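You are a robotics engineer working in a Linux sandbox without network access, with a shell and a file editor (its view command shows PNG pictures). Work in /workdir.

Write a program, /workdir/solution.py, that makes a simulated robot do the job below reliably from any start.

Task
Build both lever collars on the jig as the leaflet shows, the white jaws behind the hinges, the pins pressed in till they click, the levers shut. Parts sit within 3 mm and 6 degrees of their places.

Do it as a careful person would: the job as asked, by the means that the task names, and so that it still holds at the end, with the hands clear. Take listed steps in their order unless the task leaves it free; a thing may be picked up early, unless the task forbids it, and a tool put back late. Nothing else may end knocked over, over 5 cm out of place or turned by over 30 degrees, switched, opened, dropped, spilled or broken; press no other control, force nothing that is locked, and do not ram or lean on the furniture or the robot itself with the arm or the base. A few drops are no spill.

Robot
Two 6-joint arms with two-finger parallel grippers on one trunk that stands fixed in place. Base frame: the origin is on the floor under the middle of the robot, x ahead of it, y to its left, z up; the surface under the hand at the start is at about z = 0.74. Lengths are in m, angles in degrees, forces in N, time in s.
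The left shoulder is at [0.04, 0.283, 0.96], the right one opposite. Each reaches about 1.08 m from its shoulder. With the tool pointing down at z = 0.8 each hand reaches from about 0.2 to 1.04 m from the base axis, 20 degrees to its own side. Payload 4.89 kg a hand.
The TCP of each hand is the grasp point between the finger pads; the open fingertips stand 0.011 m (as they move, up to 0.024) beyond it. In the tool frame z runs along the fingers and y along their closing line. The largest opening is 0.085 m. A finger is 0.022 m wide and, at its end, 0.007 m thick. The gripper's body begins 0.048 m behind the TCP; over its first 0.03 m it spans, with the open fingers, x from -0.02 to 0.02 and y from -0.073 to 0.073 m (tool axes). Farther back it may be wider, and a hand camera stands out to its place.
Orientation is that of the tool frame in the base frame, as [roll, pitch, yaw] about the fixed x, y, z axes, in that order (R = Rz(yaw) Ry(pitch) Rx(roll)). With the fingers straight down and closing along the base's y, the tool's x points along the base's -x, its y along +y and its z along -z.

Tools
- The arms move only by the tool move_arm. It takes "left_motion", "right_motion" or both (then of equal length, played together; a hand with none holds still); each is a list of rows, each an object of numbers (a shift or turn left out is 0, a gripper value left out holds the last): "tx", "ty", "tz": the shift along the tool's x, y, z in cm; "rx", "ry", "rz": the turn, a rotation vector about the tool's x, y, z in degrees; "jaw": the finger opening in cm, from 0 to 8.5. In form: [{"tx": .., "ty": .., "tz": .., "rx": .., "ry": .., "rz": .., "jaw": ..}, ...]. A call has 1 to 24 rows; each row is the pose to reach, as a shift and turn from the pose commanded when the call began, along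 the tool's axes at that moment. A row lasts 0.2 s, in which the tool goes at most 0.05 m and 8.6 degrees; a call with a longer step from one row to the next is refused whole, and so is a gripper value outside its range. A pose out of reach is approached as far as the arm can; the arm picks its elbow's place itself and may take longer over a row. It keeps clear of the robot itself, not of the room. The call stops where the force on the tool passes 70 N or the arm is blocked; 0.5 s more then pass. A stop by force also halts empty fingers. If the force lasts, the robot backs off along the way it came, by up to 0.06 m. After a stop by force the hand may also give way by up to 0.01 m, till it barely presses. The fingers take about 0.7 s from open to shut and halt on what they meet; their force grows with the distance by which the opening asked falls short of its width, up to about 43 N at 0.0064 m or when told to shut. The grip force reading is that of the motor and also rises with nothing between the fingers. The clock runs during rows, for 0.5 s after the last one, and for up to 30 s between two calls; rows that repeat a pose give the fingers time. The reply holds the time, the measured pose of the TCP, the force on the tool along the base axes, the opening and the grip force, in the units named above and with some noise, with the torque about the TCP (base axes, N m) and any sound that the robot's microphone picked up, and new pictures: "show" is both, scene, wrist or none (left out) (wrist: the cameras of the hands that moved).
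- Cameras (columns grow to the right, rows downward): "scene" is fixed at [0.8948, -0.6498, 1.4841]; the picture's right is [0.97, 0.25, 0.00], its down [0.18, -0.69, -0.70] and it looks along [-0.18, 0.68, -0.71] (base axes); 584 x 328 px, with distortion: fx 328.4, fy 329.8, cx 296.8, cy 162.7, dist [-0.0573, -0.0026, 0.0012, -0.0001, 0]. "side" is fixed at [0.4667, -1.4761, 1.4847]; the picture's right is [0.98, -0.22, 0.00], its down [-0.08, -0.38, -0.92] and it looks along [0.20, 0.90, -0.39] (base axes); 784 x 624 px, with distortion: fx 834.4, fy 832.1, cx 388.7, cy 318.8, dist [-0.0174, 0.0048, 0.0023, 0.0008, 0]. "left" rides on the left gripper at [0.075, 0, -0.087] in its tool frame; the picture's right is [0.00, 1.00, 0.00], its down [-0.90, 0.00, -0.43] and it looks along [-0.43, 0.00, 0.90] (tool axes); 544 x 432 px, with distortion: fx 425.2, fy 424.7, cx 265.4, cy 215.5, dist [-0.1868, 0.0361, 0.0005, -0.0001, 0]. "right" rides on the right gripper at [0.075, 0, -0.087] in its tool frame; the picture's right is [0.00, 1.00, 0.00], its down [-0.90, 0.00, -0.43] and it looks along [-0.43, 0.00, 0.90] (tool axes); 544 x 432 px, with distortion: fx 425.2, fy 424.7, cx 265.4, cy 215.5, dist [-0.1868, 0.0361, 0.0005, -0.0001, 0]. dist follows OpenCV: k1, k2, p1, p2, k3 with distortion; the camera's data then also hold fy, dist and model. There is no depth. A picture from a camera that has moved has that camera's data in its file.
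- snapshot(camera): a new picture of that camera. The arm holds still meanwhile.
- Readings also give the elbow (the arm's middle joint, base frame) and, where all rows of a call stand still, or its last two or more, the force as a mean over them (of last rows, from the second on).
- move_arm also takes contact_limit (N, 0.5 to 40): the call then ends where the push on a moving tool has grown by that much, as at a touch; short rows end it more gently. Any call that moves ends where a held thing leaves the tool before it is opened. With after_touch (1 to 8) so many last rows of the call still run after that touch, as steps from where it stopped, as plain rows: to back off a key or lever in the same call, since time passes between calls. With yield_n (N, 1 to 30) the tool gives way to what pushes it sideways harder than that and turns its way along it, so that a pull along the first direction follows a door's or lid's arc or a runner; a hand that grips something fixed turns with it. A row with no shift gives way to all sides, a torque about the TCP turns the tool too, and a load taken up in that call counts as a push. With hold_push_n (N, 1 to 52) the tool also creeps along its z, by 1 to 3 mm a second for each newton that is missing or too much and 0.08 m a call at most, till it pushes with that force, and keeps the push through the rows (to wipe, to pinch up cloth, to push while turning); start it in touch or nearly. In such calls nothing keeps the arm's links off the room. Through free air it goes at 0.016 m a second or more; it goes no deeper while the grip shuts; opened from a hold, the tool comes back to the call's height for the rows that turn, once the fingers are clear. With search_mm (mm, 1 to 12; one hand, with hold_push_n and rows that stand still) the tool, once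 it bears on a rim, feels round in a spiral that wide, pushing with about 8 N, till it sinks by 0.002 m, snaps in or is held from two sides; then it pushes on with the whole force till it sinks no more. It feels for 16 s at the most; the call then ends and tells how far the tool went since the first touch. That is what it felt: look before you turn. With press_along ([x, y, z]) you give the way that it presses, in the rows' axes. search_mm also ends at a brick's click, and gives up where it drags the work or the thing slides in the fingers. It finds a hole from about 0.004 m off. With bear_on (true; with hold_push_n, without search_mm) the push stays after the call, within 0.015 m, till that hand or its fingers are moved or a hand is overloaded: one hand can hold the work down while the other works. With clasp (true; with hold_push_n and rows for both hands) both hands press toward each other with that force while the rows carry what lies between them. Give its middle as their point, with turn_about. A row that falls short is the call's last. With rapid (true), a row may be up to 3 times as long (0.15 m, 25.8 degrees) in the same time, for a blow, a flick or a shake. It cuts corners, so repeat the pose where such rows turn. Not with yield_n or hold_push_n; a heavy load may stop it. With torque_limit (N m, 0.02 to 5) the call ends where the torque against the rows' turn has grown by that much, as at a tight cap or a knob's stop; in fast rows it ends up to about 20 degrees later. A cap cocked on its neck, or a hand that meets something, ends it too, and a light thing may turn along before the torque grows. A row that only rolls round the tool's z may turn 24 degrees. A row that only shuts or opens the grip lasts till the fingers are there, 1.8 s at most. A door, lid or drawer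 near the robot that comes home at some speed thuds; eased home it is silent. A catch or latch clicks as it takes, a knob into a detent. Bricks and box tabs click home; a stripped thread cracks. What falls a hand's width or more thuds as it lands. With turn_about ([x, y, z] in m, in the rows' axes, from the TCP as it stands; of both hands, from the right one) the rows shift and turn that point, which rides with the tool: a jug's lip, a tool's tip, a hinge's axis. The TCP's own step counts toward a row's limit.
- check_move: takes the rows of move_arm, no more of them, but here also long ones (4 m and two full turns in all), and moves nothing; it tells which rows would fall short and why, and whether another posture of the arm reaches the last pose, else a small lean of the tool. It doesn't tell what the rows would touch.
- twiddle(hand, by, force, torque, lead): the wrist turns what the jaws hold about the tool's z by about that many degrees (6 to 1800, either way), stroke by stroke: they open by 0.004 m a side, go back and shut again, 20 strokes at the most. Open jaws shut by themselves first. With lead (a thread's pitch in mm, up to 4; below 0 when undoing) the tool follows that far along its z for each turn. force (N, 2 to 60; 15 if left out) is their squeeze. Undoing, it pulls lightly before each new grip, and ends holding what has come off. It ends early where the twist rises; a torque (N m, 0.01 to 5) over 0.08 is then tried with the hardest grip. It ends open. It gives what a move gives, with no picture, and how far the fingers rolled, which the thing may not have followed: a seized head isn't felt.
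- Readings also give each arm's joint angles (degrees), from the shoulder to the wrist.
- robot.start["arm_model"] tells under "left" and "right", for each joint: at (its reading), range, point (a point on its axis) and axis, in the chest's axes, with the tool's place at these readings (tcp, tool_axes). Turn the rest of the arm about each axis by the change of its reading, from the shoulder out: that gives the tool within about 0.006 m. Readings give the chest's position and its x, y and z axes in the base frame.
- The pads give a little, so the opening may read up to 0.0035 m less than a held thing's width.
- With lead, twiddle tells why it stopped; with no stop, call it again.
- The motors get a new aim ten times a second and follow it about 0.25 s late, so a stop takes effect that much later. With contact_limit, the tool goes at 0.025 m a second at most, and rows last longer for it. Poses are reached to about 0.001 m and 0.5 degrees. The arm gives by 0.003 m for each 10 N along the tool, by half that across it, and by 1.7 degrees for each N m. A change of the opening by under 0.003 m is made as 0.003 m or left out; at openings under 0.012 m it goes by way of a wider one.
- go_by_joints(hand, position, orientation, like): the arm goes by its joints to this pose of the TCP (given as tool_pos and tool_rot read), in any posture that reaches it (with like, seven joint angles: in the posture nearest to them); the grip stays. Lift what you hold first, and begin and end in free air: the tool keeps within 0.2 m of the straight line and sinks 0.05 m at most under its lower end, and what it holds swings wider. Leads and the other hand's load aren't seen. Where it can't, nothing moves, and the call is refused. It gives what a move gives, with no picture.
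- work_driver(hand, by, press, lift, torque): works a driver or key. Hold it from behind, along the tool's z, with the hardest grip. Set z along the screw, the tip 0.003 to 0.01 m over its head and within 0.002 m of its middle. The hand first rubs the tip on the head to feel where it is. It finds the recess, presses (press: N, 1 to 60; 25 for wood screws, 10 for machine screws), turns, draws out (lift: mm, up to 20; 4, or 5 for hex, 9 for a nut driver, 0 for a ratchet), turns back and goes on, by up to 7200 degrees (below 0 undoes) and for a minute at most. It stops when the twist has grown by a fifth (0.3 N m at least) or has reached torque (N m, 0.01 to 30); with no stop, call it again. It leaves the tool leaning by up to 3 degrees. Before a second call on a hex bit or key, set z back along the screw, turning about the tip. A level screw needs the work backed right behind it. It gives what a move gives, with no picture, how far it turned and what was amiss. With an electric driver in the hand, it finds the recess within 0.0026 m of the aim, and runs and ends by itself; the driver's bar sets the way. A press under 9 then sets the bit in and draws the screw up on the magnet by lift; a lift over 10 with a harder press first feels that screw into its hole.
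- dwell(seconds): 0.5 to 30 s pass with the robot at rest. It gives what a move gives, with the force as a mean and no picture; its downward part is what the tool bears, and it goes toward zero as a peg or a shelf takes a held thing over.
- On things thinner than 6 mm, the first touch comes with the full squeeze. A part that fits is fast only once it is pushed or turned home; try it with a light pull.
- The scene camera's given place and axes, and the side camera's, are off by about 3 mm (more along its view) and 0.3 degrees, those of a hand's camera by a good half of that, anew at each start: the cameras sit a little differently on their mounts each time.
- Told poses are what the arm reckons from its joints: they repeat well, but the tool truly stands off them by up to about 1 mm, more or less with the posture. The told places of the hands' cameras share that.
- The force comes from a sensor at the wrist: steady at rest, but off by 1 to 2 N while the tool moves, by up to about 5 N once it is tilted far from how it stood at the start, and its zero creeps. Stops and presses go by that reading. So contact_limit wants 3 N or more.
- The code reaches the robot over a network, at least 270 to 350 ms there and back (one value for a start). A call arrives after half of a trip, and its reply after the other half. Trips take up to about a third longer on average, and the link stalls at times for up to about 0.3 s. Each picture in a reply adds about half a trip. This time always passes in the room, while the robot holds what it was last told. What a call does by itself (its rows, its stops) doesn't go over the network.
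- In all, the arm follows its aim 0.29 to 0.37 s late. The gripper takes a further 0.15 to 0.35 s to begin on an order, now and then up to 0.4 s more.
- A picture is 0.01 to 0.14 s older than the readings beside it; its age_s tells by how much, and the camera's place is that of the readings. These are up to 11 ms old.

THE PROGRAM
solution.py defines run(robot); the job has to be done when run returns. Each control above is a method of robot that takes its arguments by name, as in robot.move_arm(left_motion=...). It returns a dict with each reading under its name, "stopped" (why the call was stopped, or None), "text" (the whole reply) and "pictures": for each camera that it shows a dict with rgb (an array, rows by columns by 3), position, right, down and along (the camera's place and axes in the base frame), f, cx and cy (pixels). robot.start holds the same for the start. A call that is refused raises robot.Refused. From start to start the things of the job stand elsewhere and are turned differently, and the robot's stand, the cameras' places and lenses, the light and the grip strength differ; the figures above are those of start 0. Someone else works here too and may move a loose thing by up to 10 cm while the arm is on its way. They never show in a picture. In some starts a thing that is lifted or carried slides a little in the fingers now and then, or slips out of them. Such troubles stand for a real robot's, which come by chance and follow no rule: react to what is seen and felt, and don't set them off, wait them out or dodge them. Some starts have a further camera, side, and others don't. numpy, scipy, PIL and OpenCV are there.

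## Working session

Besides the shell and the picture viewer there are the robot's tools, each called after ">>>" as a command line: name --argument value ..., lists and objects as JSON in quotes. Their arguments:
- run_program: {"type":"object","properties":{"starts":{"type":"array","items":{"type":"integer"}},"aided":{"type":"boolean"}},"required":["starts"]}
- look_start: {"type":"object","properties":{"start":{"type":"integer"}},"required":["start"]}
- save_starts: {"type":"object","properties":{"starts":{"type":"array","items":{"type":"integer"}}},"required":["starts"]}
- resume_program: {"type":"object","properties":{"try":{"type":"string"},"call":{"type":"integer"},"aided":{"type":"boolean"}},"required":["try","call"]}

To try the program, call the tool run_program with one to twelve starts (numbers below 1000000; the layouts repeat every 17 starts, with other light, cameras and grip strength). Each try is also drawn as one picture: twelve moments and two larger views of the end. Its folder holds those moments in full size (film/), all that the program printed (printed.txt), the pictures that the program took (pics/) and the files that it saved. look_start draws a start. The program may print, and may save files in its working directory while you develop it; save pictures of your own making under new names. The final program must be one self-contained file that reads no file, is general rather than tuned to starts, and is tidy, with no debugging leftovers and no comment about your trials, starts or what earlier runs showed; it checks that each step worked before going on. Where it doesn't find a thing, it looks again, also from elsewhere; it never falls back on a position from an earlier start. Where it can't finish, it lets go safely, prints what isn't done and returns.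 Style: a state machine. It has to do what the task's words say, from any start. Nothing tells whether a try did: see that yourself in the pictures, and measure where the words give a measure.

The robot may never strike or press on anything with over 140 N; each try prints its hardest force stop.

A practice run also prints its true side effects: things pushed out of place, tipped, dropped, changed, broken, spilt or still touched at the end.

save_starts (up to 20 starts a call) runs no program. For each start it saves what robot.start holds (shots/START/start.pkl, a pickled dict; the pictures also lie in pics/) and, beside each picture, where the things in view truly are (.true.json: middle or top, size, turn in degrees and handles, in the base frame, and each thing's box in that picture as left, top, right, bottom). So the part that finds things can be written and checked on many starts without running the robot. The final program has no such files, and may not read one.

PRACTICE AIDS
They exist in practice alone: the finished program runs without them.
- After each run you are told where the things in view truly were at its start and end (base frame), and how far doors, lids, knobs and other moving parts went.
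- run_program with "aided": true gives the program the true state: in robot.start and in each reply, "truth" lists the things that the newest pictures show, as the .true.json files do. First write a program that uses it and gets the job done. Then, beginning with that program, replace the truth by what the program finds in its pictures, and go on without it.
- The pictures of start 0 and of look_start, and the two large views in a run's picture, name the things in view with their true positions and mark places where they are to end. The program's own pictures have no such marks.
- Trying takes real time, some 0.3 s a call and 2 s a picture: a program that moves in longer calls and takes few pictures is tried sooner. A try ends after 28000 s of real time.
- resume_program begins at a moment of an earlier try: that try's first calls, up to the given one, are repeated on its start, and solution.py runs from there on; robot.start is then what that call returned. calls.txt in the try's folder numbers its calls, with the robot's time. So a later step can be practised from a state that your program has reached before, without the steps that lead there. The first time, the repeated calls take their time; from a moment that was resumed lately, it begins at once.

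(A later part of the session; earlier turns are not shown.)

View /workdir/v/a.png

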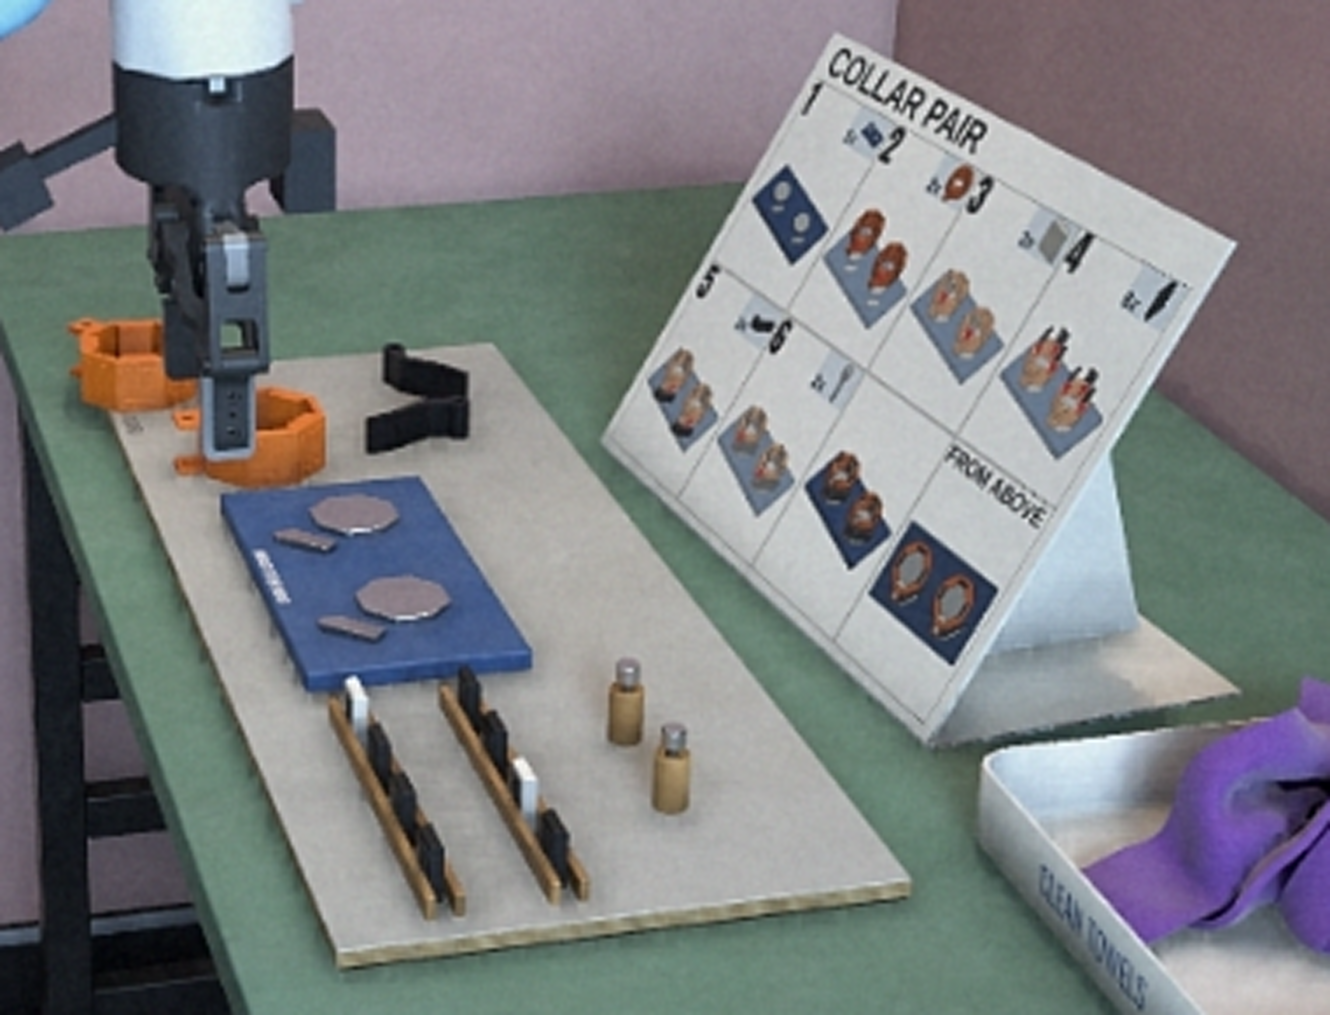

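```bash
cd /workdir; python3 -c "
import json,glob,pickle
for s in range(14,17):
    T={}
    for f in glob.glob(f'shots/{s}/pics/*.true.json'):
        d=json.load(open(f))
        for t in d['things']:
            T[(t['name'],tuple(t['centre']))]=t
    st=pickle.load(open(f'shots/{s}/start.pkl','rb'))
    print('start',s, st['left_tool_pos'],st['left_tool_rot'],st['right_tool_pos'],st['right_tool_rot'], list(st['pictures']), st['pictures']['left']['rgb'].shape, st['pictures']['left']['f'])
    for k in sorted(T):
        t=T[k]
        if 'pad' in k[0]: continue
        print('  ',t)
for s in range(17):
    st=pickle.load(open(f'shots/{s}/start.pkl','rb'))
    print(s,[(c,p['rgb'].shape,p['f'],list(p['position'])) for c,p in st['pictures'].items() if c in ('scene','side')], st['chest position'])
    for f in glob.glob(f'shots/{s}/pics/*scene.true.json'):
        d=json.load(open(f))
        for t in d['things']:
            if t.get('tilt')!=0 or t['name'] not in ('collar ring','cam lever','hinge pin','clamp jaw','rubber pad','collar jig','collar board'): print('     ',t)
"
python3 -c "
import cv2,numpy as np
import json,pickle
ims=[]
for s in range(17):
    st=pickle.load(open(f'/workdir/shots/{s}/start.pkl','rb'))
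    p=st['pictures']['side']
    d=json.load(open(f'/workdir/shots/{s}/pics/000_side.true.json'))
    b=np.array([t['box'] for t in d['things']])
    x0,y0,x1,y1=b[:,0].min(),b[:,1].min(),b[:,2].max(),b[:,3].max()
    cx,cy=(x0+x1)//2,(y0+y1)//2
    im=cv2.copyMakeBorder(p['rgb'][...,::-1],200,200,200,200,0)
    c=im[cy+200-120:cy+200+120,cx+200-160:cx+200+160]
    c=cv2.resize(c,None,fx=2,fy=2,interpolation=cv2.INTER_CUBIC)
    cv2.putText(c,str(s),(5,25),0,1,(0,255,255),2)
    ims.append(c)
ims.append(ims[0]*0)
for k in range(3):
    cv2.imwrite(f'/workdir/v/m{k}.png',np.vstack([np.hstack(ims[k*6+i*3:k*6+i*3+3]) for i in range(2)]))
"
```

```text
start 14 [0.5851, 0.1023, 1.0855] [-180.0, 0.0, 180.0] [0.5488, -0.412, 1.0243] [-180.0, 0.0, -179.9] ['scene', 'right', 'left', 'side'] (432, 544, 3) 425.2
   {'name': 'cam lever', 'centre': [0.916, 0.062, 0.764], 'size': [0.044, 0.064, 0.025], 'yaw': -19.0, 'tilt': 0, 'foot_top_z': [0.752, 0.777], 'box': [208, 348, 264, 376]}
   {'name': 'cam lever', 'centre': [0.924, 0.264, 0.746], 'size': [0.044, 0.064, 0.025], 'yaw': 179.0, 'tilt': 90, 'foot_top_z': [0.711, 0.781], 'box': [371, 332, 399, 373]}
   {'name': 'clamp jaw', 'centre': [0.779, -0.29, 0.767], 'size': [0.007, 0.025, 0.031], 'yaw': 0.0, 'tilt': 0, 'foot_top_z': [0.752, 0.783]}
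   {'name': 'clamp jaw', 'centre': [0.839, -0.39, 0.767], 'size': [0.007, 0.025, 0.031], 'yaw': 0.0, 'tilt': 0, 'foot_top_z': [0.752, 0.783]}
   {'name': 'collar ring', 'centre': [0.77, 0.078, 0.77], 'size': [0.092, 0.075, 0.036], 'yaw': 87.0, 'tilt': 0, 'foot_top_z': [0.752, 0.788], 'box': [202, 232, 288, 307]}
   {'name': 'collar ring', 'centre': [0.946, 0.153, 0.77], 'size': [0.092, 0.075, 0.036], 'yaw': 179.0, 'tilt': 0, 'foot_top_z': [0.752, 0.788], 'box': [275, 345, 335, 414]}
   {'name': 'hinge pin', 'centre': [0.915, -0.39, 0.774], 'size': [0.012, 0.012, 0.044], 'yaw': -90.0, 'tilt': 0, 'foot_top_z': [0.752, 0.796]}
   {'name': 'hinge pin', 'centre': [0.915, -0.32, 0.774], 'size': [0.012, 0.012, 0.044], 'yaw': -90.0, 'tilt': 0, 'foot_top_z': [0.752, 0.796]}
   {'name': 'spray bottle trigger', 'centre': [0.362, -0.752, 0.985], 'handles': [[0.368, -0.748, 0.98]], 'moves': 'turns', 'axis': [-0.5, 0.87, 0.0], 'pivot': [0.358, -0.754, 1.008], 'now': -0.0, 'shut_open': [0.0, 20.0]}
start 15 [0.5457, 0.1286, 1.0357] [180.0, 0.0, -180.0] [0.6828, -0.2878, 1.0246] [-180.0, 0.0, 180.0] ['scene', 'right', 'left', 'side'] (432, 544, 3) 425.2
   {'name': 'cam lever', 'centre': [0.868, 0.21, 0.764], 'size': [0.044, 0.064, 0.025], 'yaw': 55.0, 'tilt': 0, 'foot_top_z': [0.752, 0.777], 'box': [323, 356, 344, 412]}
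   {'name': 'cam lever', 'centre': [0.871, 0.122, 0.764], 'size': [0.044, 0.064, 0.025], 'yaw': 75.0, 'tilt': 0, 'foot_top_z': [0.752, 0.777], 'box': [248, 359, 274, 414]}
   {'name': 'clamp jaw', 'centre': [0.729, -0.24, 0.767], 'size': [0.007, 0.025, 0.031], 'yaw': 0.0, 'tilt': 0, 'foot_top_z': [0.752, 0.783]}
   {'name': 'clamp jaw', 'centre': [0.789, -0.34, 0.767], 'size': [0.007, 0.025, 0.031], 'yaw': 0.0, 'tilt': 0, 'foot_top_z': [0.752, 0.783]}
   {'name': 'collar board', 'centre': [0.815, -0.07, 0.761], 'size': [0.72, 0.28, 0.042], 'yaw': -90.0, 'tilt': 0, 'foot_top_z': [0.74, 0.782], 'box': [-31, 234, 424, 417]}
   {'name': 'collar jig', 'centre': [0.777, -0.07, 0.762], 'size': [0.24, 0.125, 0.019], 'yaw': -90.0, 'tilt': 0, 'foot_top_z': [0.752, 0.771], 'box': [-20, 270, 200, 369]}
   {'name': 'collar ring', 'centre': [0.688, 0.132, 0.77], 'size': [0.092, 0.075, 0.036], 'yaw': -53.0, 'tilt': 0, 'foot_top_z': [0.752, 0.788], 'box': [226, 212, 320, 300]}
   {'name': 'collar ring', 'centre': [0.87, 0.325, 0.765], 'size': [0.092, 0.075, 0.036], 'yaw': 76.0, 'tilt': 9, 'foot_top_z': [0.739, 0.791], 'box': [382, 348, 441, 416]}
   {'name': 'hinge pin', 'centre': [0.865, -0.34, 0.774], 'size': [0.012, 0.012, 0.044], 'yaw': -90.0, 'tilt': 0, 'foot_top_z': [0.752, 0.796]}
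   {'name': 'hinge pin', 'centre': [0.877, -0.251, 0.757], 'size': [0.012, 0.012, 0.044], 'yaw': 88.0, 'tilt': 84, 'foot_top_z': [0.747, 0.766], 'box': [-25, 358, -9, 385]}
start 16 [0.6155, 0.2621, 1.0616] [-180.0, 0.0, -180.0] [0.6888, -0.3916, 1.0215] [-179.9, 0.0, 180.0] ['scene', 'right', 'left', 'side'] (432, 544, 3) 425.2
   {'name': 'cam lever', 'centre': [0.779, 0.244, 0.764], 'size': [0.044, 0.064, 0.025], 'yaw': 83.0, 'tilt': 0, 'foot_top_z': [0.752, 0.777], 'box': [230, 230, 267, 296]}
   {'name': 'cam lever', 'centre': [0.79, 0.149, 0.764], 'size': [0.044, 0.064, 0.025], 'yaw': 14.0, 'tilt': 0, 'foot_top_z': [0.752, 0.777], 'box': [135, 243, 186, 299]}
   {'name': 'clamp jaw', 'centre': [0.629, -0.19, 0.767], 'size': [0.007, 0.025, 0.031], 'yaw': 0.0, 'tilt': 0, 'foot_top_z': [0.752, 0.783]}
   {'name': 'clamp jaw', 'centre': [0.689, -0.29, 0.767], 'size': [0.007, 0.025, 0.031], 'yaw': 0.0, 'tilt': 0, 'foot_top_z': [0.752, 0.783]}
   {'name': 'collar board', 'centre': [0.715, -0.02, 0.761], 'size': [0.72, 0.28, 0.042], 'yaw': -90.0, 'tilt': 0, 'foot_top_z': [0.74, 0.782], 'box': [-29, 61, 354, 312]}
   {'name': 'collar jig', 'centre': [0.677, -0.02, 0.762], 'size': [0.24, 0.125, 0.019], 'yaw': -90.0, 'tilt': 0, 'foot_top_z': [0.752, 0.771], 'box': [-31, 108, 114, 231]}
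   {'name': 'collar ring', 'centre': [0.647, 0.17, 0.77], 'size': [0.092, 0.075, 0.036], 'yaw': 180.0, 'tilt': 0, 'foot_top_z': [0.752, 0.788], 'box': [119, 90, 211, 198]}
   {'name': 'collar ring', 'centre': [0.647, 0.353, 0.768], 'size': [0.092, 0.075, 0.036], 'yaw': -63.0, 'tilt': 12, 'foot_top_z': [0.738, 0.797], 'box': [312, 91, 422, 186]}
   {'name': 'hinge pin', 'centre': [0.768, -0.207, 0.757], 'size': [0.012, 0.012, 0.044], 'yaw': 87.0, 'tilt': 84, 'foot_top_z': [0.747, 0.766]}
   {'name': 'hinge pin', 'centre': [0.778, -0.28, 0.757], 'size': [0.012, 0.012, 0.044], 'yaw': -155.0, 'tilt': 84, 'foot_top_z': [0.747, 0.766]}
0 [('scene', (328, 584, 3), 328.4, [np.float64(0.8948), np.float64(-0.6498), np.float64(1.4841)]), ('side', (624, 784, 3), 834.4, [np.float64(0.4667), np.float64(-1.4761), np.float64(1.4847)])] [0.0001, 0.0, 0.96]
1 [('scene', (328, 584, 3), 379.8, [np.float64(0.8733), np.float64(-0.8007), np.float64(1.4285)]), ('side', (624, 784, 3), 834.4, [np.float64(0.0899), np.float64(-1.0171), np.float64(1.3563)])] [-0.0, 0.0001, 0.96]
      {'name': 'cam lever', 'centre': [0.866, 0.352, 0.76], 'size': [0.044, 0.064, 0.025], 'yaw': -42.0, 'tilt': 23, 'foot_top_z': [0.74, 0.781], 'box': [347, 116, 356, 128]}
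2 [('scene', (328, 584, 3), 355.5, [np.float64(1.0726), np.float64(0.3597), np.float64(1.6178)]), ('side', (624, 784, 3), 726.8, [np.float64(0.1766), np.float64(-0.7571), np.float64(1.1348)])] [0.0, -0.0, 0.96]
3 [('scene', (328, 584, 3), 364.1, [np.float64(0.502), np.float64(-0.7463), np.float64(1.3916)]), ('side', (624, 784, 3), 834.4, [np.float64(-0.172), np.float64(-1.3163), np.float64(1.3468)])] [0.0, -0.0, 0.9601]
      {'name': 'collar ring', 'centre': [0.7, 0.282, 0.77], 'size': [0.092, 0.075, 0.036], 'yaw': -47.0, 'tilt': 15, 'foot_top_z': [0.738, 0.802], 'box': [208, 115, 237, 134]}
4 [('scene', (328, 584, 3), 328.2, [np.float64(0.4046), np.float64(0.4002), np.float64(1.6705)]), ('side', (624, 784, 3), 765.0, [np.float64(0.1752), np.float64(-0.7182), np.float64(1.1224)])] [-0.0001, 0.0001, 0.96]
      {'name': 'collar ring', 'centre': [0.694, 0.304, 0.767], 'size': [0.092, 0.075, 0.036], 'yaw': 138.0, 'tilt': 15, 'foot_top_z': [0.735, 0.799], 'box': [204, 242, 237, 279]}
      {'name': 'hinge pin', 'centre': [0.818, -0.287, 0.757], 'size': [0.012, 0.012, 0.044], 'yaw': -33.0, 'tilt': 84, 'foot_top_z': [0.747, 0.766]}
5 [('scene', (328, 584, 3), 335.9, [np.float64(0.9122), np.float64(-0.6986), np.float64(1.5045)]), ('side', (624, 784, 3), 834.4, [np.float64(0.0235), np.float64(-0.8482), np.float64(1.3782)])] [0.0001, -0.0, 0.96]
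      {'name': 'collar ring', 'centre': [0.795, 0.349, 0.768], 'size': [0.092, 0.075, 0.036], 'yaw': 179.0, 'tilt': 17, 'foot_top_z': [0.74, 0.796], 'box': [307, 106, 333, 123]}
6 [('scene', (328, 584, 3), 337.2, [np.float64(0.5284), np.float64(-0.5685), np.float64(1.5919)]), ('side', (624, 784, 3), 834.4, [np.float64(0.2764), np.float64(-1.5515), np.float64(1.1699)])] [0.0001, 0.0, 0.96]
      {'name': 'collar ring', 'centre': [0.673, 0.352, 0.767], 'size': [0.092, 0.075, 0.036], 'yaw': 145.0, 'tilt': 17, 'foot_top_z': [0.734, 0.801], 'box': [233, 96, 261, 115]}
      {'name': 'hinge pin', 'centre': [0.825, -0.279, 0.757], 'size': [0.012, 0.012, 0.044], 'yaw': 6.0, 'tilt': 84, 'foot_top_z': [0.747, 0.766], 'box': [356, 240, 372, 252]}
7 [('scene', (328, 584, 3), 358.1, [np.float64(0.5342), np.float64(-0.6876), np.float64(1.4221)]), ('side', (624, 784, 3), 834.4, [np.float64(0.4866), np.float64(-1.53), np.float64(1.3884)])] [0.0001, -0.0001, 0.9601]
      {'name': 'cam lever', 'centre': [0.879, 0.373, 0.75], 'size': [0.044, 0.064, 0.025], 'yaw': -64.0, 'tilt': 94, 'foot_top_z': [0.711, 0.79], 'box': [262, 103, 281, 110]}
      {'name': 'hinge pin', 'centre': [0.872, -0.239, 0.757], 'size': [0.012, 0.012, 0.044], 'yaw': -79.0, 'tilt': 84, 'foot_top_z': [0.747, 0.766], 'box': [345, 226, 364, 232]}
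8 [('scene', (328, 584, 3), 316.2, [np.float64(0.6446), np.float64(-0.6035), np.float64(1.6306)]), ('side', (624, 784, 3), 677.4, [np.float64(0.2508), np.float64(-0.7609), np.float64(1.1816)])] [0.0, 0.0001, 0.96]
      {'name': 'collar ring', 'centre': [0.804, 0.316, 0.765], 'size': [0.092, 0.075, 0.036], 'yaw': 4.0, 'tilt': 11, 'foot_top_z': [0.739, 0.791], 'box': [284, 89, 308, 108]}
      {'name': 'collar ring', 'centre': [0.668, 0.309, 0.767], 'size': [0.092, 0.075, 0.036], 'yaw': -68.0, 'tilt': 11, 'foot_top_z': [0.739, 0.795], 'box': [250, 93, 273, 113]}
9 [('scene', (328, 584, 3), 363.2, [np.float64(1.0879), np.float64(-0.7203), np.float64(1.4125)]), ('side', (624, 784, 3), 834.4, [np.float64(0.4265), np.float64(-1.1668), np.float64(1.3963)])] [0.0002, -0.0001, 0.96]
      {'name': 'collar ring', 'centre': [0.711, 0.328, 0.765], 'size': [0.092, 0.075, 0.036], 'yaw': 106.0, 'tilt': 8, 'foot_top_z': [0.739, 0.79], 'box': [379, 114, 405, 135]}
      {'name': 'hinge pin', 'centre': [0.811, -0.251, 0.757], 'size': [0.012, 0.012, 0.044], 'yaw': -128.0, 'tilt': 84, 'foot_top_z': [0.747, 0.766], 'box': [316, 241, 332, 254]}
10 [('scene', (328, 584, 3), 423.0, [np.float64(-0.1168), np.float64(-1.1417), np.float64(1.7868)]), ('side', (624, 784, 3), 681.1, [np.float64(0.1185), np.float64(-0.6363), np.float64(1.1093)])] [-0.0001, 0.0001, 0.9599]
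      {'name': 'collar ring', 'centre': [0.693, 0.344, 0.767], 'size': [0.092, 0.075, 0.036], 'yaw': 98.0, 'tilt': 12, 'foot_top_z': [0.738, 0.796], 'box': [230, 143, 248, 158]}
      {'name': 'cam lever', 'centre': [0.862, 0.361, 0.753], 'size': [0.044, 0.064, 0.025], 'yaw': 84.0, 'tilt': 90, 'foot_top_z': [0.719, 0.788]}
      {'name': 'hinge pin', 'centre': [0.881, -0.29, 0.757], 'size': [0.012, 0.012, 0.044], 'yaw': -52.0, 'tilt': 84, 'foot_top_z': [0.747, 0.766]}
11 [('scene', (328, 584, 3), 355.2, [np.float64(0.6212), np.float64(-0.5676), np.float64(1.6117)]), ('side', (624, 784, 3), 834.4, [np.float64(0.3421), np.float64(-1.1462), np.float64(1.1729)])] [0.0001, -0.0001, 0.9599]
      {'name': 'collar ring', 'centre': [0.668, 0.361, 0.766], 'size': [0.092, 0.075, 0.036], 'yaw': -164.0, 'tilt': 11, 'foot_top_z': [0.739, 0.793], 'box': [248, 70, 276, 92]}
      {'name': 'hinge pin', 'centre': [0.811, -0.273, 0.757], 'size': [0.012, 0.012, 0.044], 'yaw': -173.0, 'tilt': 84, 'foot_top_z': [0.748, 0.766], 'box': [342, 248, 360, 252]}
12 [('scene', (328, 584, 3), 346.3, [np.float64(0.6916), np.float64(0.4669), np.float64(1.6838)]), ('side', (624, 784, 3), 769.3, [np.float64(0.3069), np.float64(-0.8652), np.float64(1.1746)])] [0.0001, -0.0, 0.9601]
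      {'name': 'hinge pin', 'centre': [0.876, -0.403, 0.757], 'size': [0.012, 0.012, 0.044], 'yaw': -32.0, 'tilt': 84, 'foot_top_z': [0.746, 0.768]}
13 [('scene', (328, 584, 3), 423.0, [np.float64(1.0476), np.float64(-1.0192), np.float64(1.6217)]), ('side', (624, 784, 3), 681.6, [np.float64(0.1176), np.float64(-0.5949), np.float64(1.1375)])] [-0.0001, 0.0001, 0.96]
      {'name': 'collar ring', 'centre': [0.731, 0.358, 0.766], 'size': [0.092, 0.075, 0.036], 'yaw': 50.0, 'tilt': 12, 'foot_top_z': [0.736, 0.797], 'box': [302, 122, 325, 138]}
      {'name': 'cam lever', 'centre': [0.913, 0.333, 0.753], 'size': [0.044, 0.064, 0.025], 'yaw': 87.0, 'tilt': 90, 'foot_top_z': [0.715, 0.79], 'box': [354, 138, 364, 148]}
14 [('scene', (328, 584, 3), 375.1, [np.float64(0.6108), np.float64(0.4143), np.float64(1.6295)]), ('side', (624, 784, 3), 834.4, [np.float64(0.221), np.float64(-1.0582), np.float64(1.4019)])] [-0.0, 0.0, 0.96]
      {'name': 'cam lever', 'centre': [0.924, 0.264, 0.746], 'size': [0.044, 0.064, 0.025], 'yaw': 179.0, 'tilt': 90, 'foot_top_z': [0.711, 0.781], 'box': [201, 263, 230, 288]}
      {'name': 'spray bottle trigger', 'centre': [0.362, -0.752, 0.985], 'handles': [[0.368, -0.748, 0.98]], 'moves': 'turns', 'axis': [-0.5, 0.87, 0.0], 'pivot': [0.358, -0.754, 1.008], 'now': -0.0, 'shut_open': [0.0, 20.0], 'box': [568, 33, 582, 49]}
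15 [('scene', (328, 584, 3), 356.7, [np.float64(1.2194), np.float64(0.4943), np.float64(1.4541)]), ('side', (624, 784, 3), 834.4, [np.float64(0.0631), np.float64(-0.959), np.float64(1.3533)])] [0.0002, -0.0002, 0.9599]
      {'name': 'collar ring', 'centre': [0.87, 0.325, 0.765], 'size': [0.092, 0.075, 0.036], 'yaw': 76.0, 'tilt': 9, 'foot_top_z': [0.739, 0.791], 'box': [335, 268, 378, 318]}
      {'name': 'hinge pin', 'centre': [0.877, -0.251, 0.757], 'size': [0.012, 0.012, 0.044], 'yaw': 88.0, 'tilt': 84, 'foot_top_z': [0.747, 0.766], 'box': [189, 164, 205, 169]}
16 [('scene', (328, 584, 3), 423.0, [np.float64(1.138), np.float64(-0.7345), np.float64(1.7938)]), ('side', (624, 784, 3), 657.3, [np.float64(0.1297), np.float64(-0.647), np.float64(1.1868)])] [0.0003, 0.0001, 0.96]
      {'name': 'collar ring', 'centre': [0.647, 0.353, 0.768], 'size': [0.092, 0.075, 0.036], 'yaw': -63.0, 'tilt': 12, 'foot_top_z': [0.738, 0.797], 'box': [363, 118, 386, 141]}
      {'name': 'hinge pin', 'centre': [0.768, -0.207, 0.757], 'size': [0.012, 0.012, 0.044], 'yaw': 87.0, 'tilt': 84, 'foot_top_z': [0.747, 0.766], 'box': [306, 249, 315, 263]}
      {'name': 'hinge pin', 'centre': [0.778, -0.28, 0.757], 'size': [0.012, 0.012, 0.044], 'yaw': -155.0, 'tilt': 84, 'foot_top_z': [0.747, 0.766], 'box': [291, 268, 304, 282]}Traceback (most recent call last):
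  File "<string>", line 9, in <module>
    b=np.array([t['box'] for t in d['things']])
                ~^^^^^^^
KeyError: 'box'
```

View /workdir/v/m0.png

```text
The path /workdir/v/m0.png does not exist. Please provide a valid path.
```

View /workdir/v/m1.png

```text
The path /workdir/v/m1.png does not exist. Please provide a valid path.
```

View /workdir/v/m2.png

```text
The path /workdir/v/m2.png does not exist. Please provide a valid path.
```

```bash
cd /workdir; python3 -c "
import cv2,numpy as np
import json,pickle
ims=[]
for s in range(17):
    st=pickle.load(open(f'/workdir/shots/{s}/start.pkl','rb'))
    p=st['pictures']['side']
    d=json.load(open(f'/workdir/shots/{s}/pics/000_side.true.json'))
    b=np.array([t['box'] for t in d['things'] if 'box' in t and 'size' in t and ('ring' in t['name'] or 'pin' in t['name'] or 'pad' in t['name'] or 'lever' in t['name'])])
    x0,y0,x1,y1=b[:,0].min(),b[:,1].min(),b[:,2].max(),b[:,3].max()
    cx,cy=(x0+x1)//2,(y0+y1)//2
    im=cv2.copyMakeBorder(p['rgb'][...,::-1],200,200,200,200,0)
    c=im[cy+200-135:cy+200+135,cx+200-200:cx+200+200]
    c=cv2.resize(c,None,fx=1.6,fy=1.6,interpolation=cv2.INTER_CUBIC)
    cv2.putText(c,str(s),(5,25),0,1,(0,255,255),2)
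    ims.append(c)
ims.append(ims[0]*0)
for k in range(3):
    cv2.imwrite(f'/workdir/v/m{k}.png',np.vstack([np.hstack(ims[k*6+i*3:k*6+i*3+3]) for i in range(2)]))
"
```

```text
(no output)
```

View /workdir/v/m0.png

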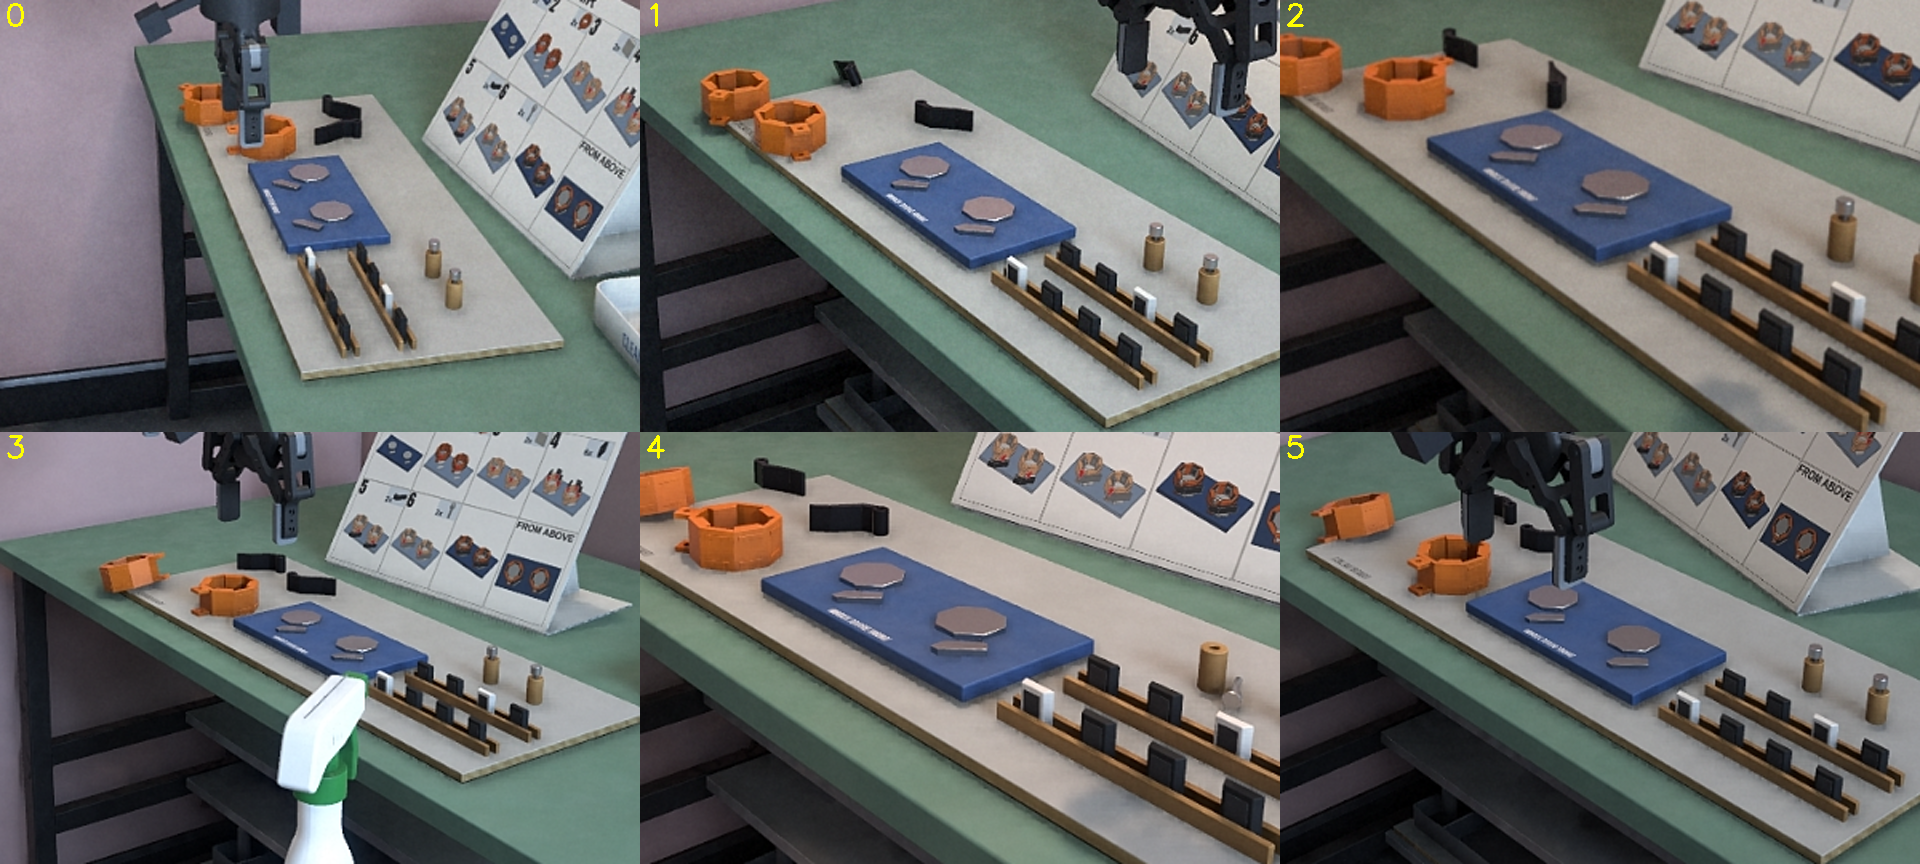

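View /workdir/v/m1.png

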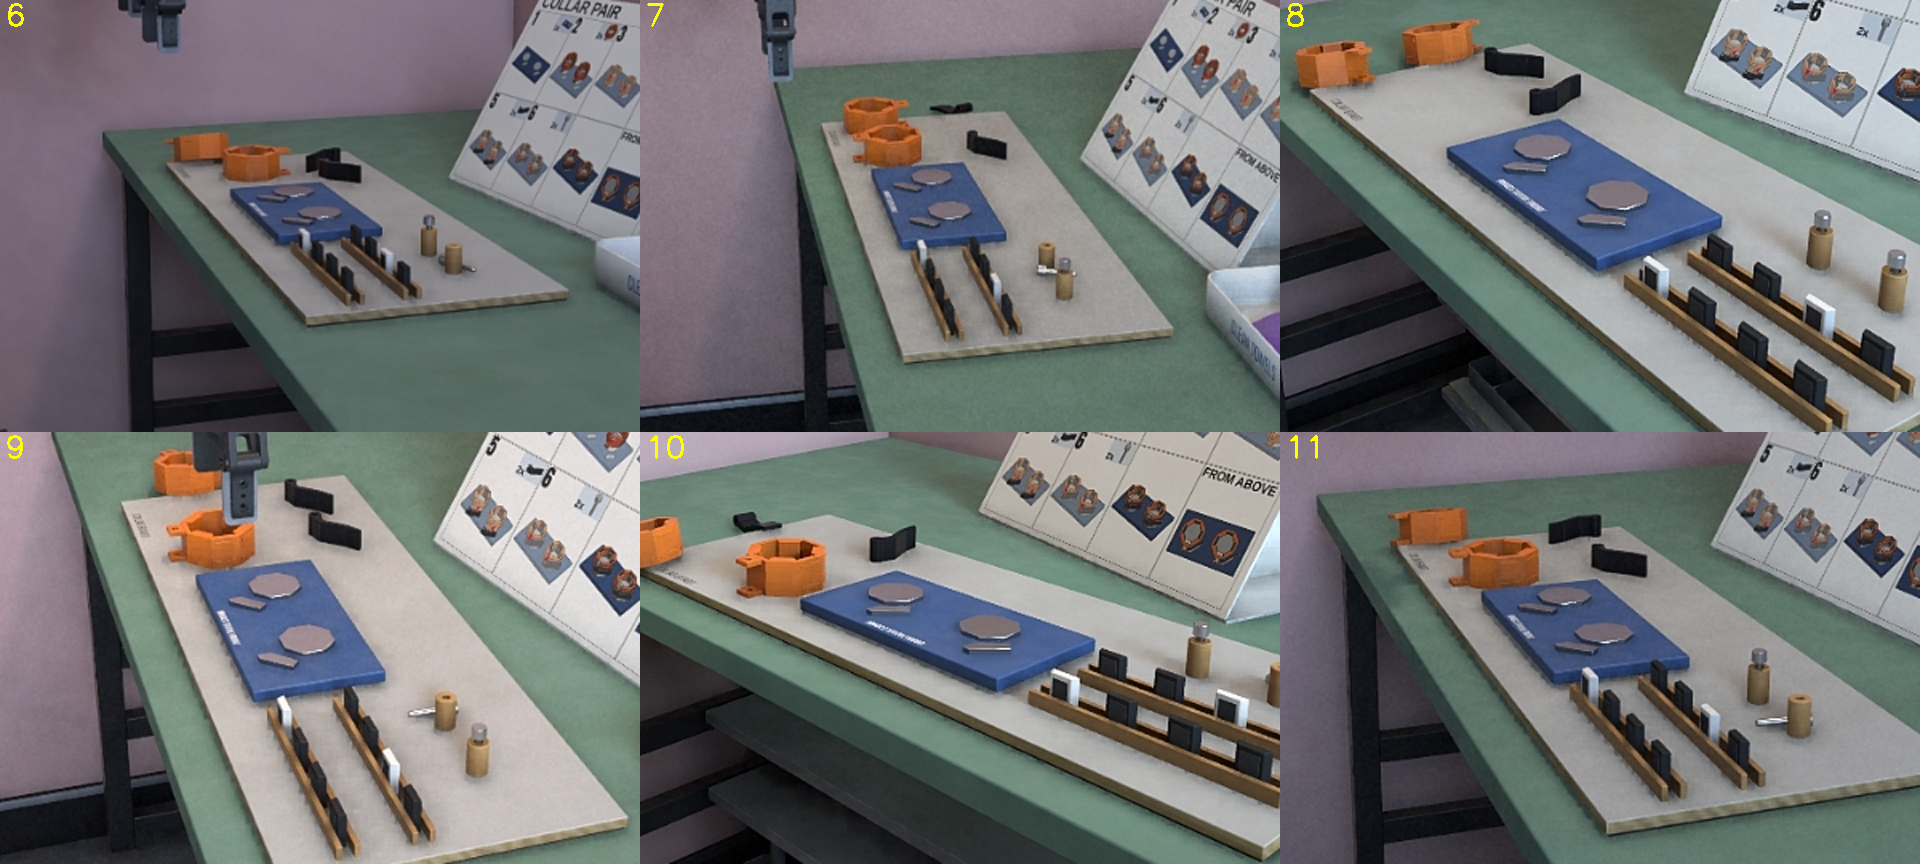

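View /workdir/v/m2.png

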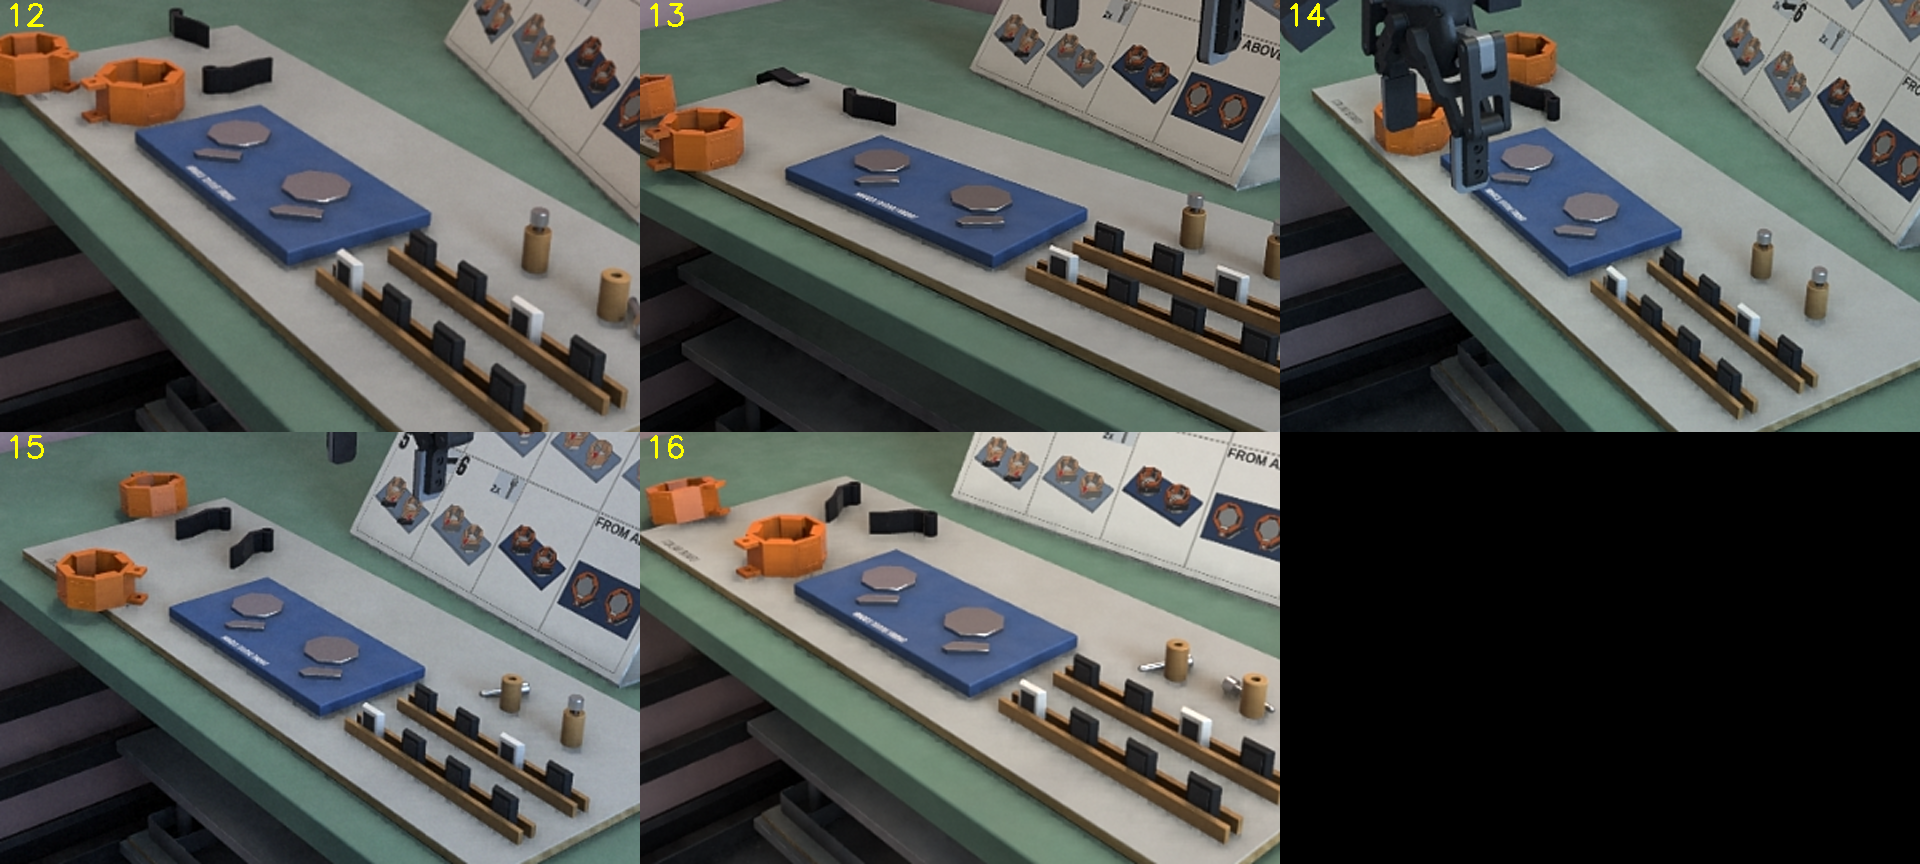

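```bash
cd /workdir; mkdir -p dev; cat > dev/base0.py <<'EOF'
import numpy as np, cv2, pickle, time
from scipy.spatial.transform import Rotation as Rot

def rpy(r): return Rot.from_euler('xyz', r, degrees=True).as_matrix()
def Rz(a): return Rot.from_euler('z', a, degrees=True).as_matrix()
def Ry(a): return Rot.from_euler('y', a, degrees=True).as_matrix()
def Rx(a): return Rot.from_euler('x', a, degrees=True).as_matrix()
DOWN = np.diag([-1., 1., -1.])

class Arm:
    def __init__(s, bot, name): s.bot, s.name = bot, name
    @property
    def p(s): return np.array(s.bot.last[s.name + '_tool_pos'], float)
    @property
    def R(s): return rpy(s.bot.last[s.name + '_tool_rot'])
    @property
    def F(s): return np.array(s.bot.last[s.name + '_ft_force'], float)
    @property
    def w(s): return s.bot.last[s.name + '_grip_width']
    def go(s, p=None, R=None, jaw=None, step=0.04, astep=8, hold=0, **kw):
        p = s.p if p is None else np.array(p, float); R = s.R if R is None else R
        while True:
            p0, R0 = s.p, s.R
            d = R0.T @ (p - p0); rv = Rot.from_matrix(R0.T @ R).as_rotvec(degrees=True)
            n = int(max(1, np.ceil(np.linalg.norm(d) / step), np.ceil(np.linalg.norm(rv) / astep)))
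            m = min(n, 24 - hold)
            rows = []
            for i in list(range(1, m + 1)) + [m] * hold:
                t = i / n
                row = dict(zip(('tx', 'ty', 'tz', 'rx', 'ry', 'rz'), map(float, np.r_[d * t * 100, rv * t])))
                if jaw is not None: row['jaw'] = jaw * 100
                rows.append(row)
            r = s.bot.call('move_arm', **{s.name + '_motion': rows}, **kw)
            if m == n or r['stopped']: return r
    def jaw(s, w):
        return s.bot.call('move_arm', **{s.name + '_motion': [{'jaw': w * 100}]})
    def rel(s, d, **kw): return s.go(s.p + np.array(d), **kw)
    def snap(s, tag=None):
        r = s.bot.call('snapshot', camera=s.name)
        pic = r['pictures'][s.name]
        if tag:
            pickle.dump((pic, {k: v for k, v in s.bot.last.items() if k != 'pictures'}), open(tag + '.pkl', 'wb'))
        return pic
    def rep(s, tag=''):
        L = s.bot.last
        print(tag, 't', L['time'], 'p', L[s.name + '_tool_pos'], 'r', L[s.name + '_tool_rot'], 'F', L[s.name + '_ft_force'], 'T', L[s.name + '_wrist_torque'], 'w', s.w, 'gf', L[s.name + '_gripper_force'], 'stop', L.get('stopped'), [l for l in L['text'].split('\n') if not l.startswith(('left_', 'right_', 'chest', 'time'))])

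class Bot:
    def __init__(s, robot):
        s.robot = robot; s.last = dict(robot.start); s.L = Arm(s, 'left'); s.Rr = Arm(s, 'right')
    def call(s, name, **kw):
        r = getattr(s.robot, name)(**kw); s.last.update(r); return r
    def truth(s, name):
        T = s.last['truth']
        T = T['things'] if isinstance(T, dict) else T
        return [t for t in T if t['name'] == name]
EOF
cat > dev/e1.py <<'EOF'
def run(robot):
    b = Bot(robot); L, R = b.L, b.Rr
    print(robot.start.get('truth'))
    J = np.array([0.677, -0.07, 0.765])
    L.go([0.55, 0.35, 1.05], DOWN); L.rep()
    for i, (y, z, x, pit) in enumerate([(-0.07, 0.98, 0.78, -25), (-0.16, 0.95, 0.82, -30), (-0.07, 0.95, 0.82, -30), (0.02, 0.95, 0.82, -30), (-0.16, 0.87, 0.80, -30), (-0.07, 0.87, 0.80, -30), (0.02, 0.87, 0.80, -30)]):
        R.go([x, y, z], Ry(pit) @ DOWN); R.rep(); R.snap(f'leaf{i}')
    R.go([0.70, -0.07, 0.92], DOWN); R.rep()
    R.go([0.68, -0.07, 0.87], DOWN); R.rep(); R.snap('jig0')
    R.go([0.68, -0.125, 0.81], DOWN); R.rep(); R.snap('jig1')
    R.go([0.66, -0.29, 0.86], DOWN); R.rep(); R.snap('rack0')
    R.go([0.63, -0.25, 0.815], DOWN); R.rep(); R.snap('rack1')
    R.go([0.76, -0.30, 0.83], DOWN); R.rep(); R.snap('pin0')
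    R.go([0.6, -0.4, 1.0], DOWN); R.rep()
    L.go([0.66, 0.16, 0.9], DOWN); L.rep(); L.snap('ring0')
    L.go([0.66, 0.16, 0.82], DOWN); L.rep(); L.snap('ring1')
    L.go([0.785, 0.105, 0.82], DOWN); L.rep(); L.snap('lev0')
    L.go([0.77, 0.255, 0.82], DOWN); L.rep(); L.snap('lev1')
    L.go([0.6, 0.282, 0.82], DOWN); L.rep(); L.snap('ring2')
    L.go([0.6, 0.282, 0.95], DOWN); L.rep()
    print(b.last['text'])
EOF
cat dev/base0.py dev/e1.py > solution.py
```

```text
(no output)
```

>>> run_program --starts '[2]' --aided true

```text
start 2: the program ran to its end; ended at 50 s after 38 calls; force stops 0; side effects: none; picture: runs/002_start2/film.png
truly, at the start (base frame, m): collar ring middle [0.661, 0.16, 0.77], turned 14.0 degrees; clamp jaw middle [0.629, -0.24, 0.767], turned 0.0 degrees; rubber pad middle [0.629, -0.29, 0.767], turned 0.0 degrees; rubber pad middle [0.629, -0.34, 0.767], turned 0.0 degrees; rubber pad middle [0.629, -0.39, 0.767], turned 0.0 degrees; cam lever middle [0.785, 0.105, 0.764], turned -64.0 degrees; collar ring middle [0.598, 0.282, 0.77], turned 85.0 degrees; clamp jaw middle [0.689, -0.34, 0.767], turned 0.0 degrees; rubber pad middle [0.689, -0.39, 0.767], turned 0.0 degrees; rubber pad middle [0.689, -0.24, 0.767], turned 0.0 degrees; rubber pad middle [0.689, -0.29, 0.767], turned 0.0 degrees; cam lever middle [0.77, 0.255, 0.764], turned 143.0 degrees; hinge pin middle [0.765, -0.27, 0.774], turned -90.0 degrees; hinge pin middle [0.765, -0.34, 0.774], turned -90.0 degrees; collar jig middle [0.677, -0.07, 0.762], turned -90.0 degrees; collar board middle [0.715, -0.07, 0.761], turned -90.0 degrees
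truly, at the end (base frame, m): collar ring middle [0.661, 0.16, 0.77], turned 14.0 degrees; clamp jaw middle [0.629, -0.24, 0.767], turned 0.0 degrees; rubber pad middle [0.629, -0.29, 0.767], turned 0.0 degrees; rubber pad middle [0.629, -0.34, 0.767], turned 0.0 degrees; rubber pad middle [0.629, -0.39, 0.767], turned 0.0 degrees; cam lever middle [0.785, 0.105, 0.764], turned -64.0 degrees; collar ring middle [0.598, 0.282, 0.77], turned 85.0 degrees; clamp jaw middle [0.689, -0.34, 0.767], turned 0.0 degrees; rubber pad middle [0.689, -0.39, 0.767], turned 0.0 degrees; rubber pad middle [0.689, -0.24, 0.767], turned 0.0 degrees; rubber pad middle [0.689, -0.29, 0.767], turned 0.0 degrees; cam lever middle [0.77, 0.255, 0.764], turned 143.0 degrees; hinge pin middle [0.765, -0.27, 0.774], turned -90.0 degrees; hinge pin middle [0.765, -0.34, 0.774], turned -90.0 degrees; collar jig middle [0.677, -0.07, 0.762], turned -90.0 degrees; collar board middle [0.715, -0.07, 0.761], turned -90.0 degrees
8] r [-179.8, -0.2, -179.8] F [0.5, 1.6, 0.4] T [-0.22, 0.08, -0.01] w 0.0851 gf 0.0 stop None ["right joints allow a turn about the tool's z of: [170.0, -170.0]"]
 t 33.4 p [0.7605, -0.3001, 0.8301] r [179.7, -0.3, 179.7] F [0.8, 1.6, -0.3] T [-0.25, 0.11, -0.02] w 0.0851 gf 0.1 stop None ["right joints allow a turn about the tool's z of: [170.0, -170.0]"]
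 t 36.3 p [0.5983, -0.3997, 0.9992] r [-179.9, 0.4, -179.9] F [-0.1, 2.0, -0.4] T [-0.29, 0.0, -0.01] w 0.0851 gf 0.0 stop None ["right joints allow a turn about the tool's z of: [180.0, -160.0]"]
 t 38.6 p [0.6597, 0.1591, 0.9002] r [179.8, -0.1, -179.9] F [-0.2, 0.3, 0.2] T [-0.05, -0.04, 0.02] w 0.0851 gf 0.0 stop None ["left joints allow a turn about the tool's z of: [180.0, -160.0]"]
 t 40.7 p [0.6602, 0.1602, 0.8198] r [-179.7, 0.2, 179.6] F [0.1, -0.4, -0.1] T [0.05, -0.01, 0.01] w 0.0851 gf 0.0 stop None ["left joints allow a turn about the tool's z of: [180.0, -160.0]"]
 t 43.0 p [0.785, 0.1057, 0.8203] r [179.9, -0.2, -179.9] F [-0.5, -0.2, -0.1] T [0.01, -0.09, 0.0] w 0.0851 gf 0.0 stop None ["left joints allow a turn about the tool's z of: [190.0, -160.0]"]
 t 45.2 p [0.7703, 0.255, 0.8202] r [-179.8, 0.1, -179.9] F [0.1, -0.6, -0.1] T [0.08, 0.02, 0.01] w 0.0851 gf 0.1 stop None ["left joints allow a turn about the tool's z of: [170.0, -170.0]"]
 t 47.6 p [0.5995, 0.2817, 0.8191] r [179.9, 0.2, -179.9] F [-0.2, -0.4, 0.1] T [0.05, 0.0, 0.01] w 0.0851 gf 0.1 stop None ["left joints allow a turn about the tool's z of: [170.0, -170.0]"]
 t 49.8 p [0.6003, 0.2818, 0.9505] r [179.8, 0.1, -179.9] F [0.0, -0.4, -0.5] T [0.04, 0.02, 0.0] w 0.0851 gf 0.0 stop None ["left joints allow a turn about the tool's z of: [170.0, -170.0]"]
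time: 49.8
left_tool_pos: [0.6003, 0.2818, 0.9505]
left_tool_rot: [179.8, 0.1, -179.9]
left_ft_force: [0.0, -0.4, -0.5]
left_wrist_torque: [0.04, 0.02, 0.0]
left_grip_width: 0.0851
left_gripper_force: 0.0
left_joint angles: [0.5, 12.8, 0.0, 104.9, 117.8, 90.2, 0.6]
left_elbow: [0.1542, 0.412, 1.375]
right_tool_pos: [0.5988, -0.3996, 0.9995]
right_tool_rot: [-179.8, 0.3, -179.9]
right_ft_force: [-0.2, 0.9, -0.6]
right_wrist_torque: [-0.13, -0.02, -0.02]
right_grip_width: 0.0851
right_gripper_force: 0.0
right_joint angles: [-12.2, 7.5, 0.0, 103.5, 111.3, 90.1, -12.3]
right_elbow: [0.115, -0.4249, 1.3812]
left joints allow a turn about the tool's z of: [170.0, -170.0]
chest position: [-0.0001, -0.0, 0.96]
chest axes: [[1.0, 0.0, 0.0001], [0.0, 1.0, 0.0], [-0.0001, 0.0, 1.0]]
```

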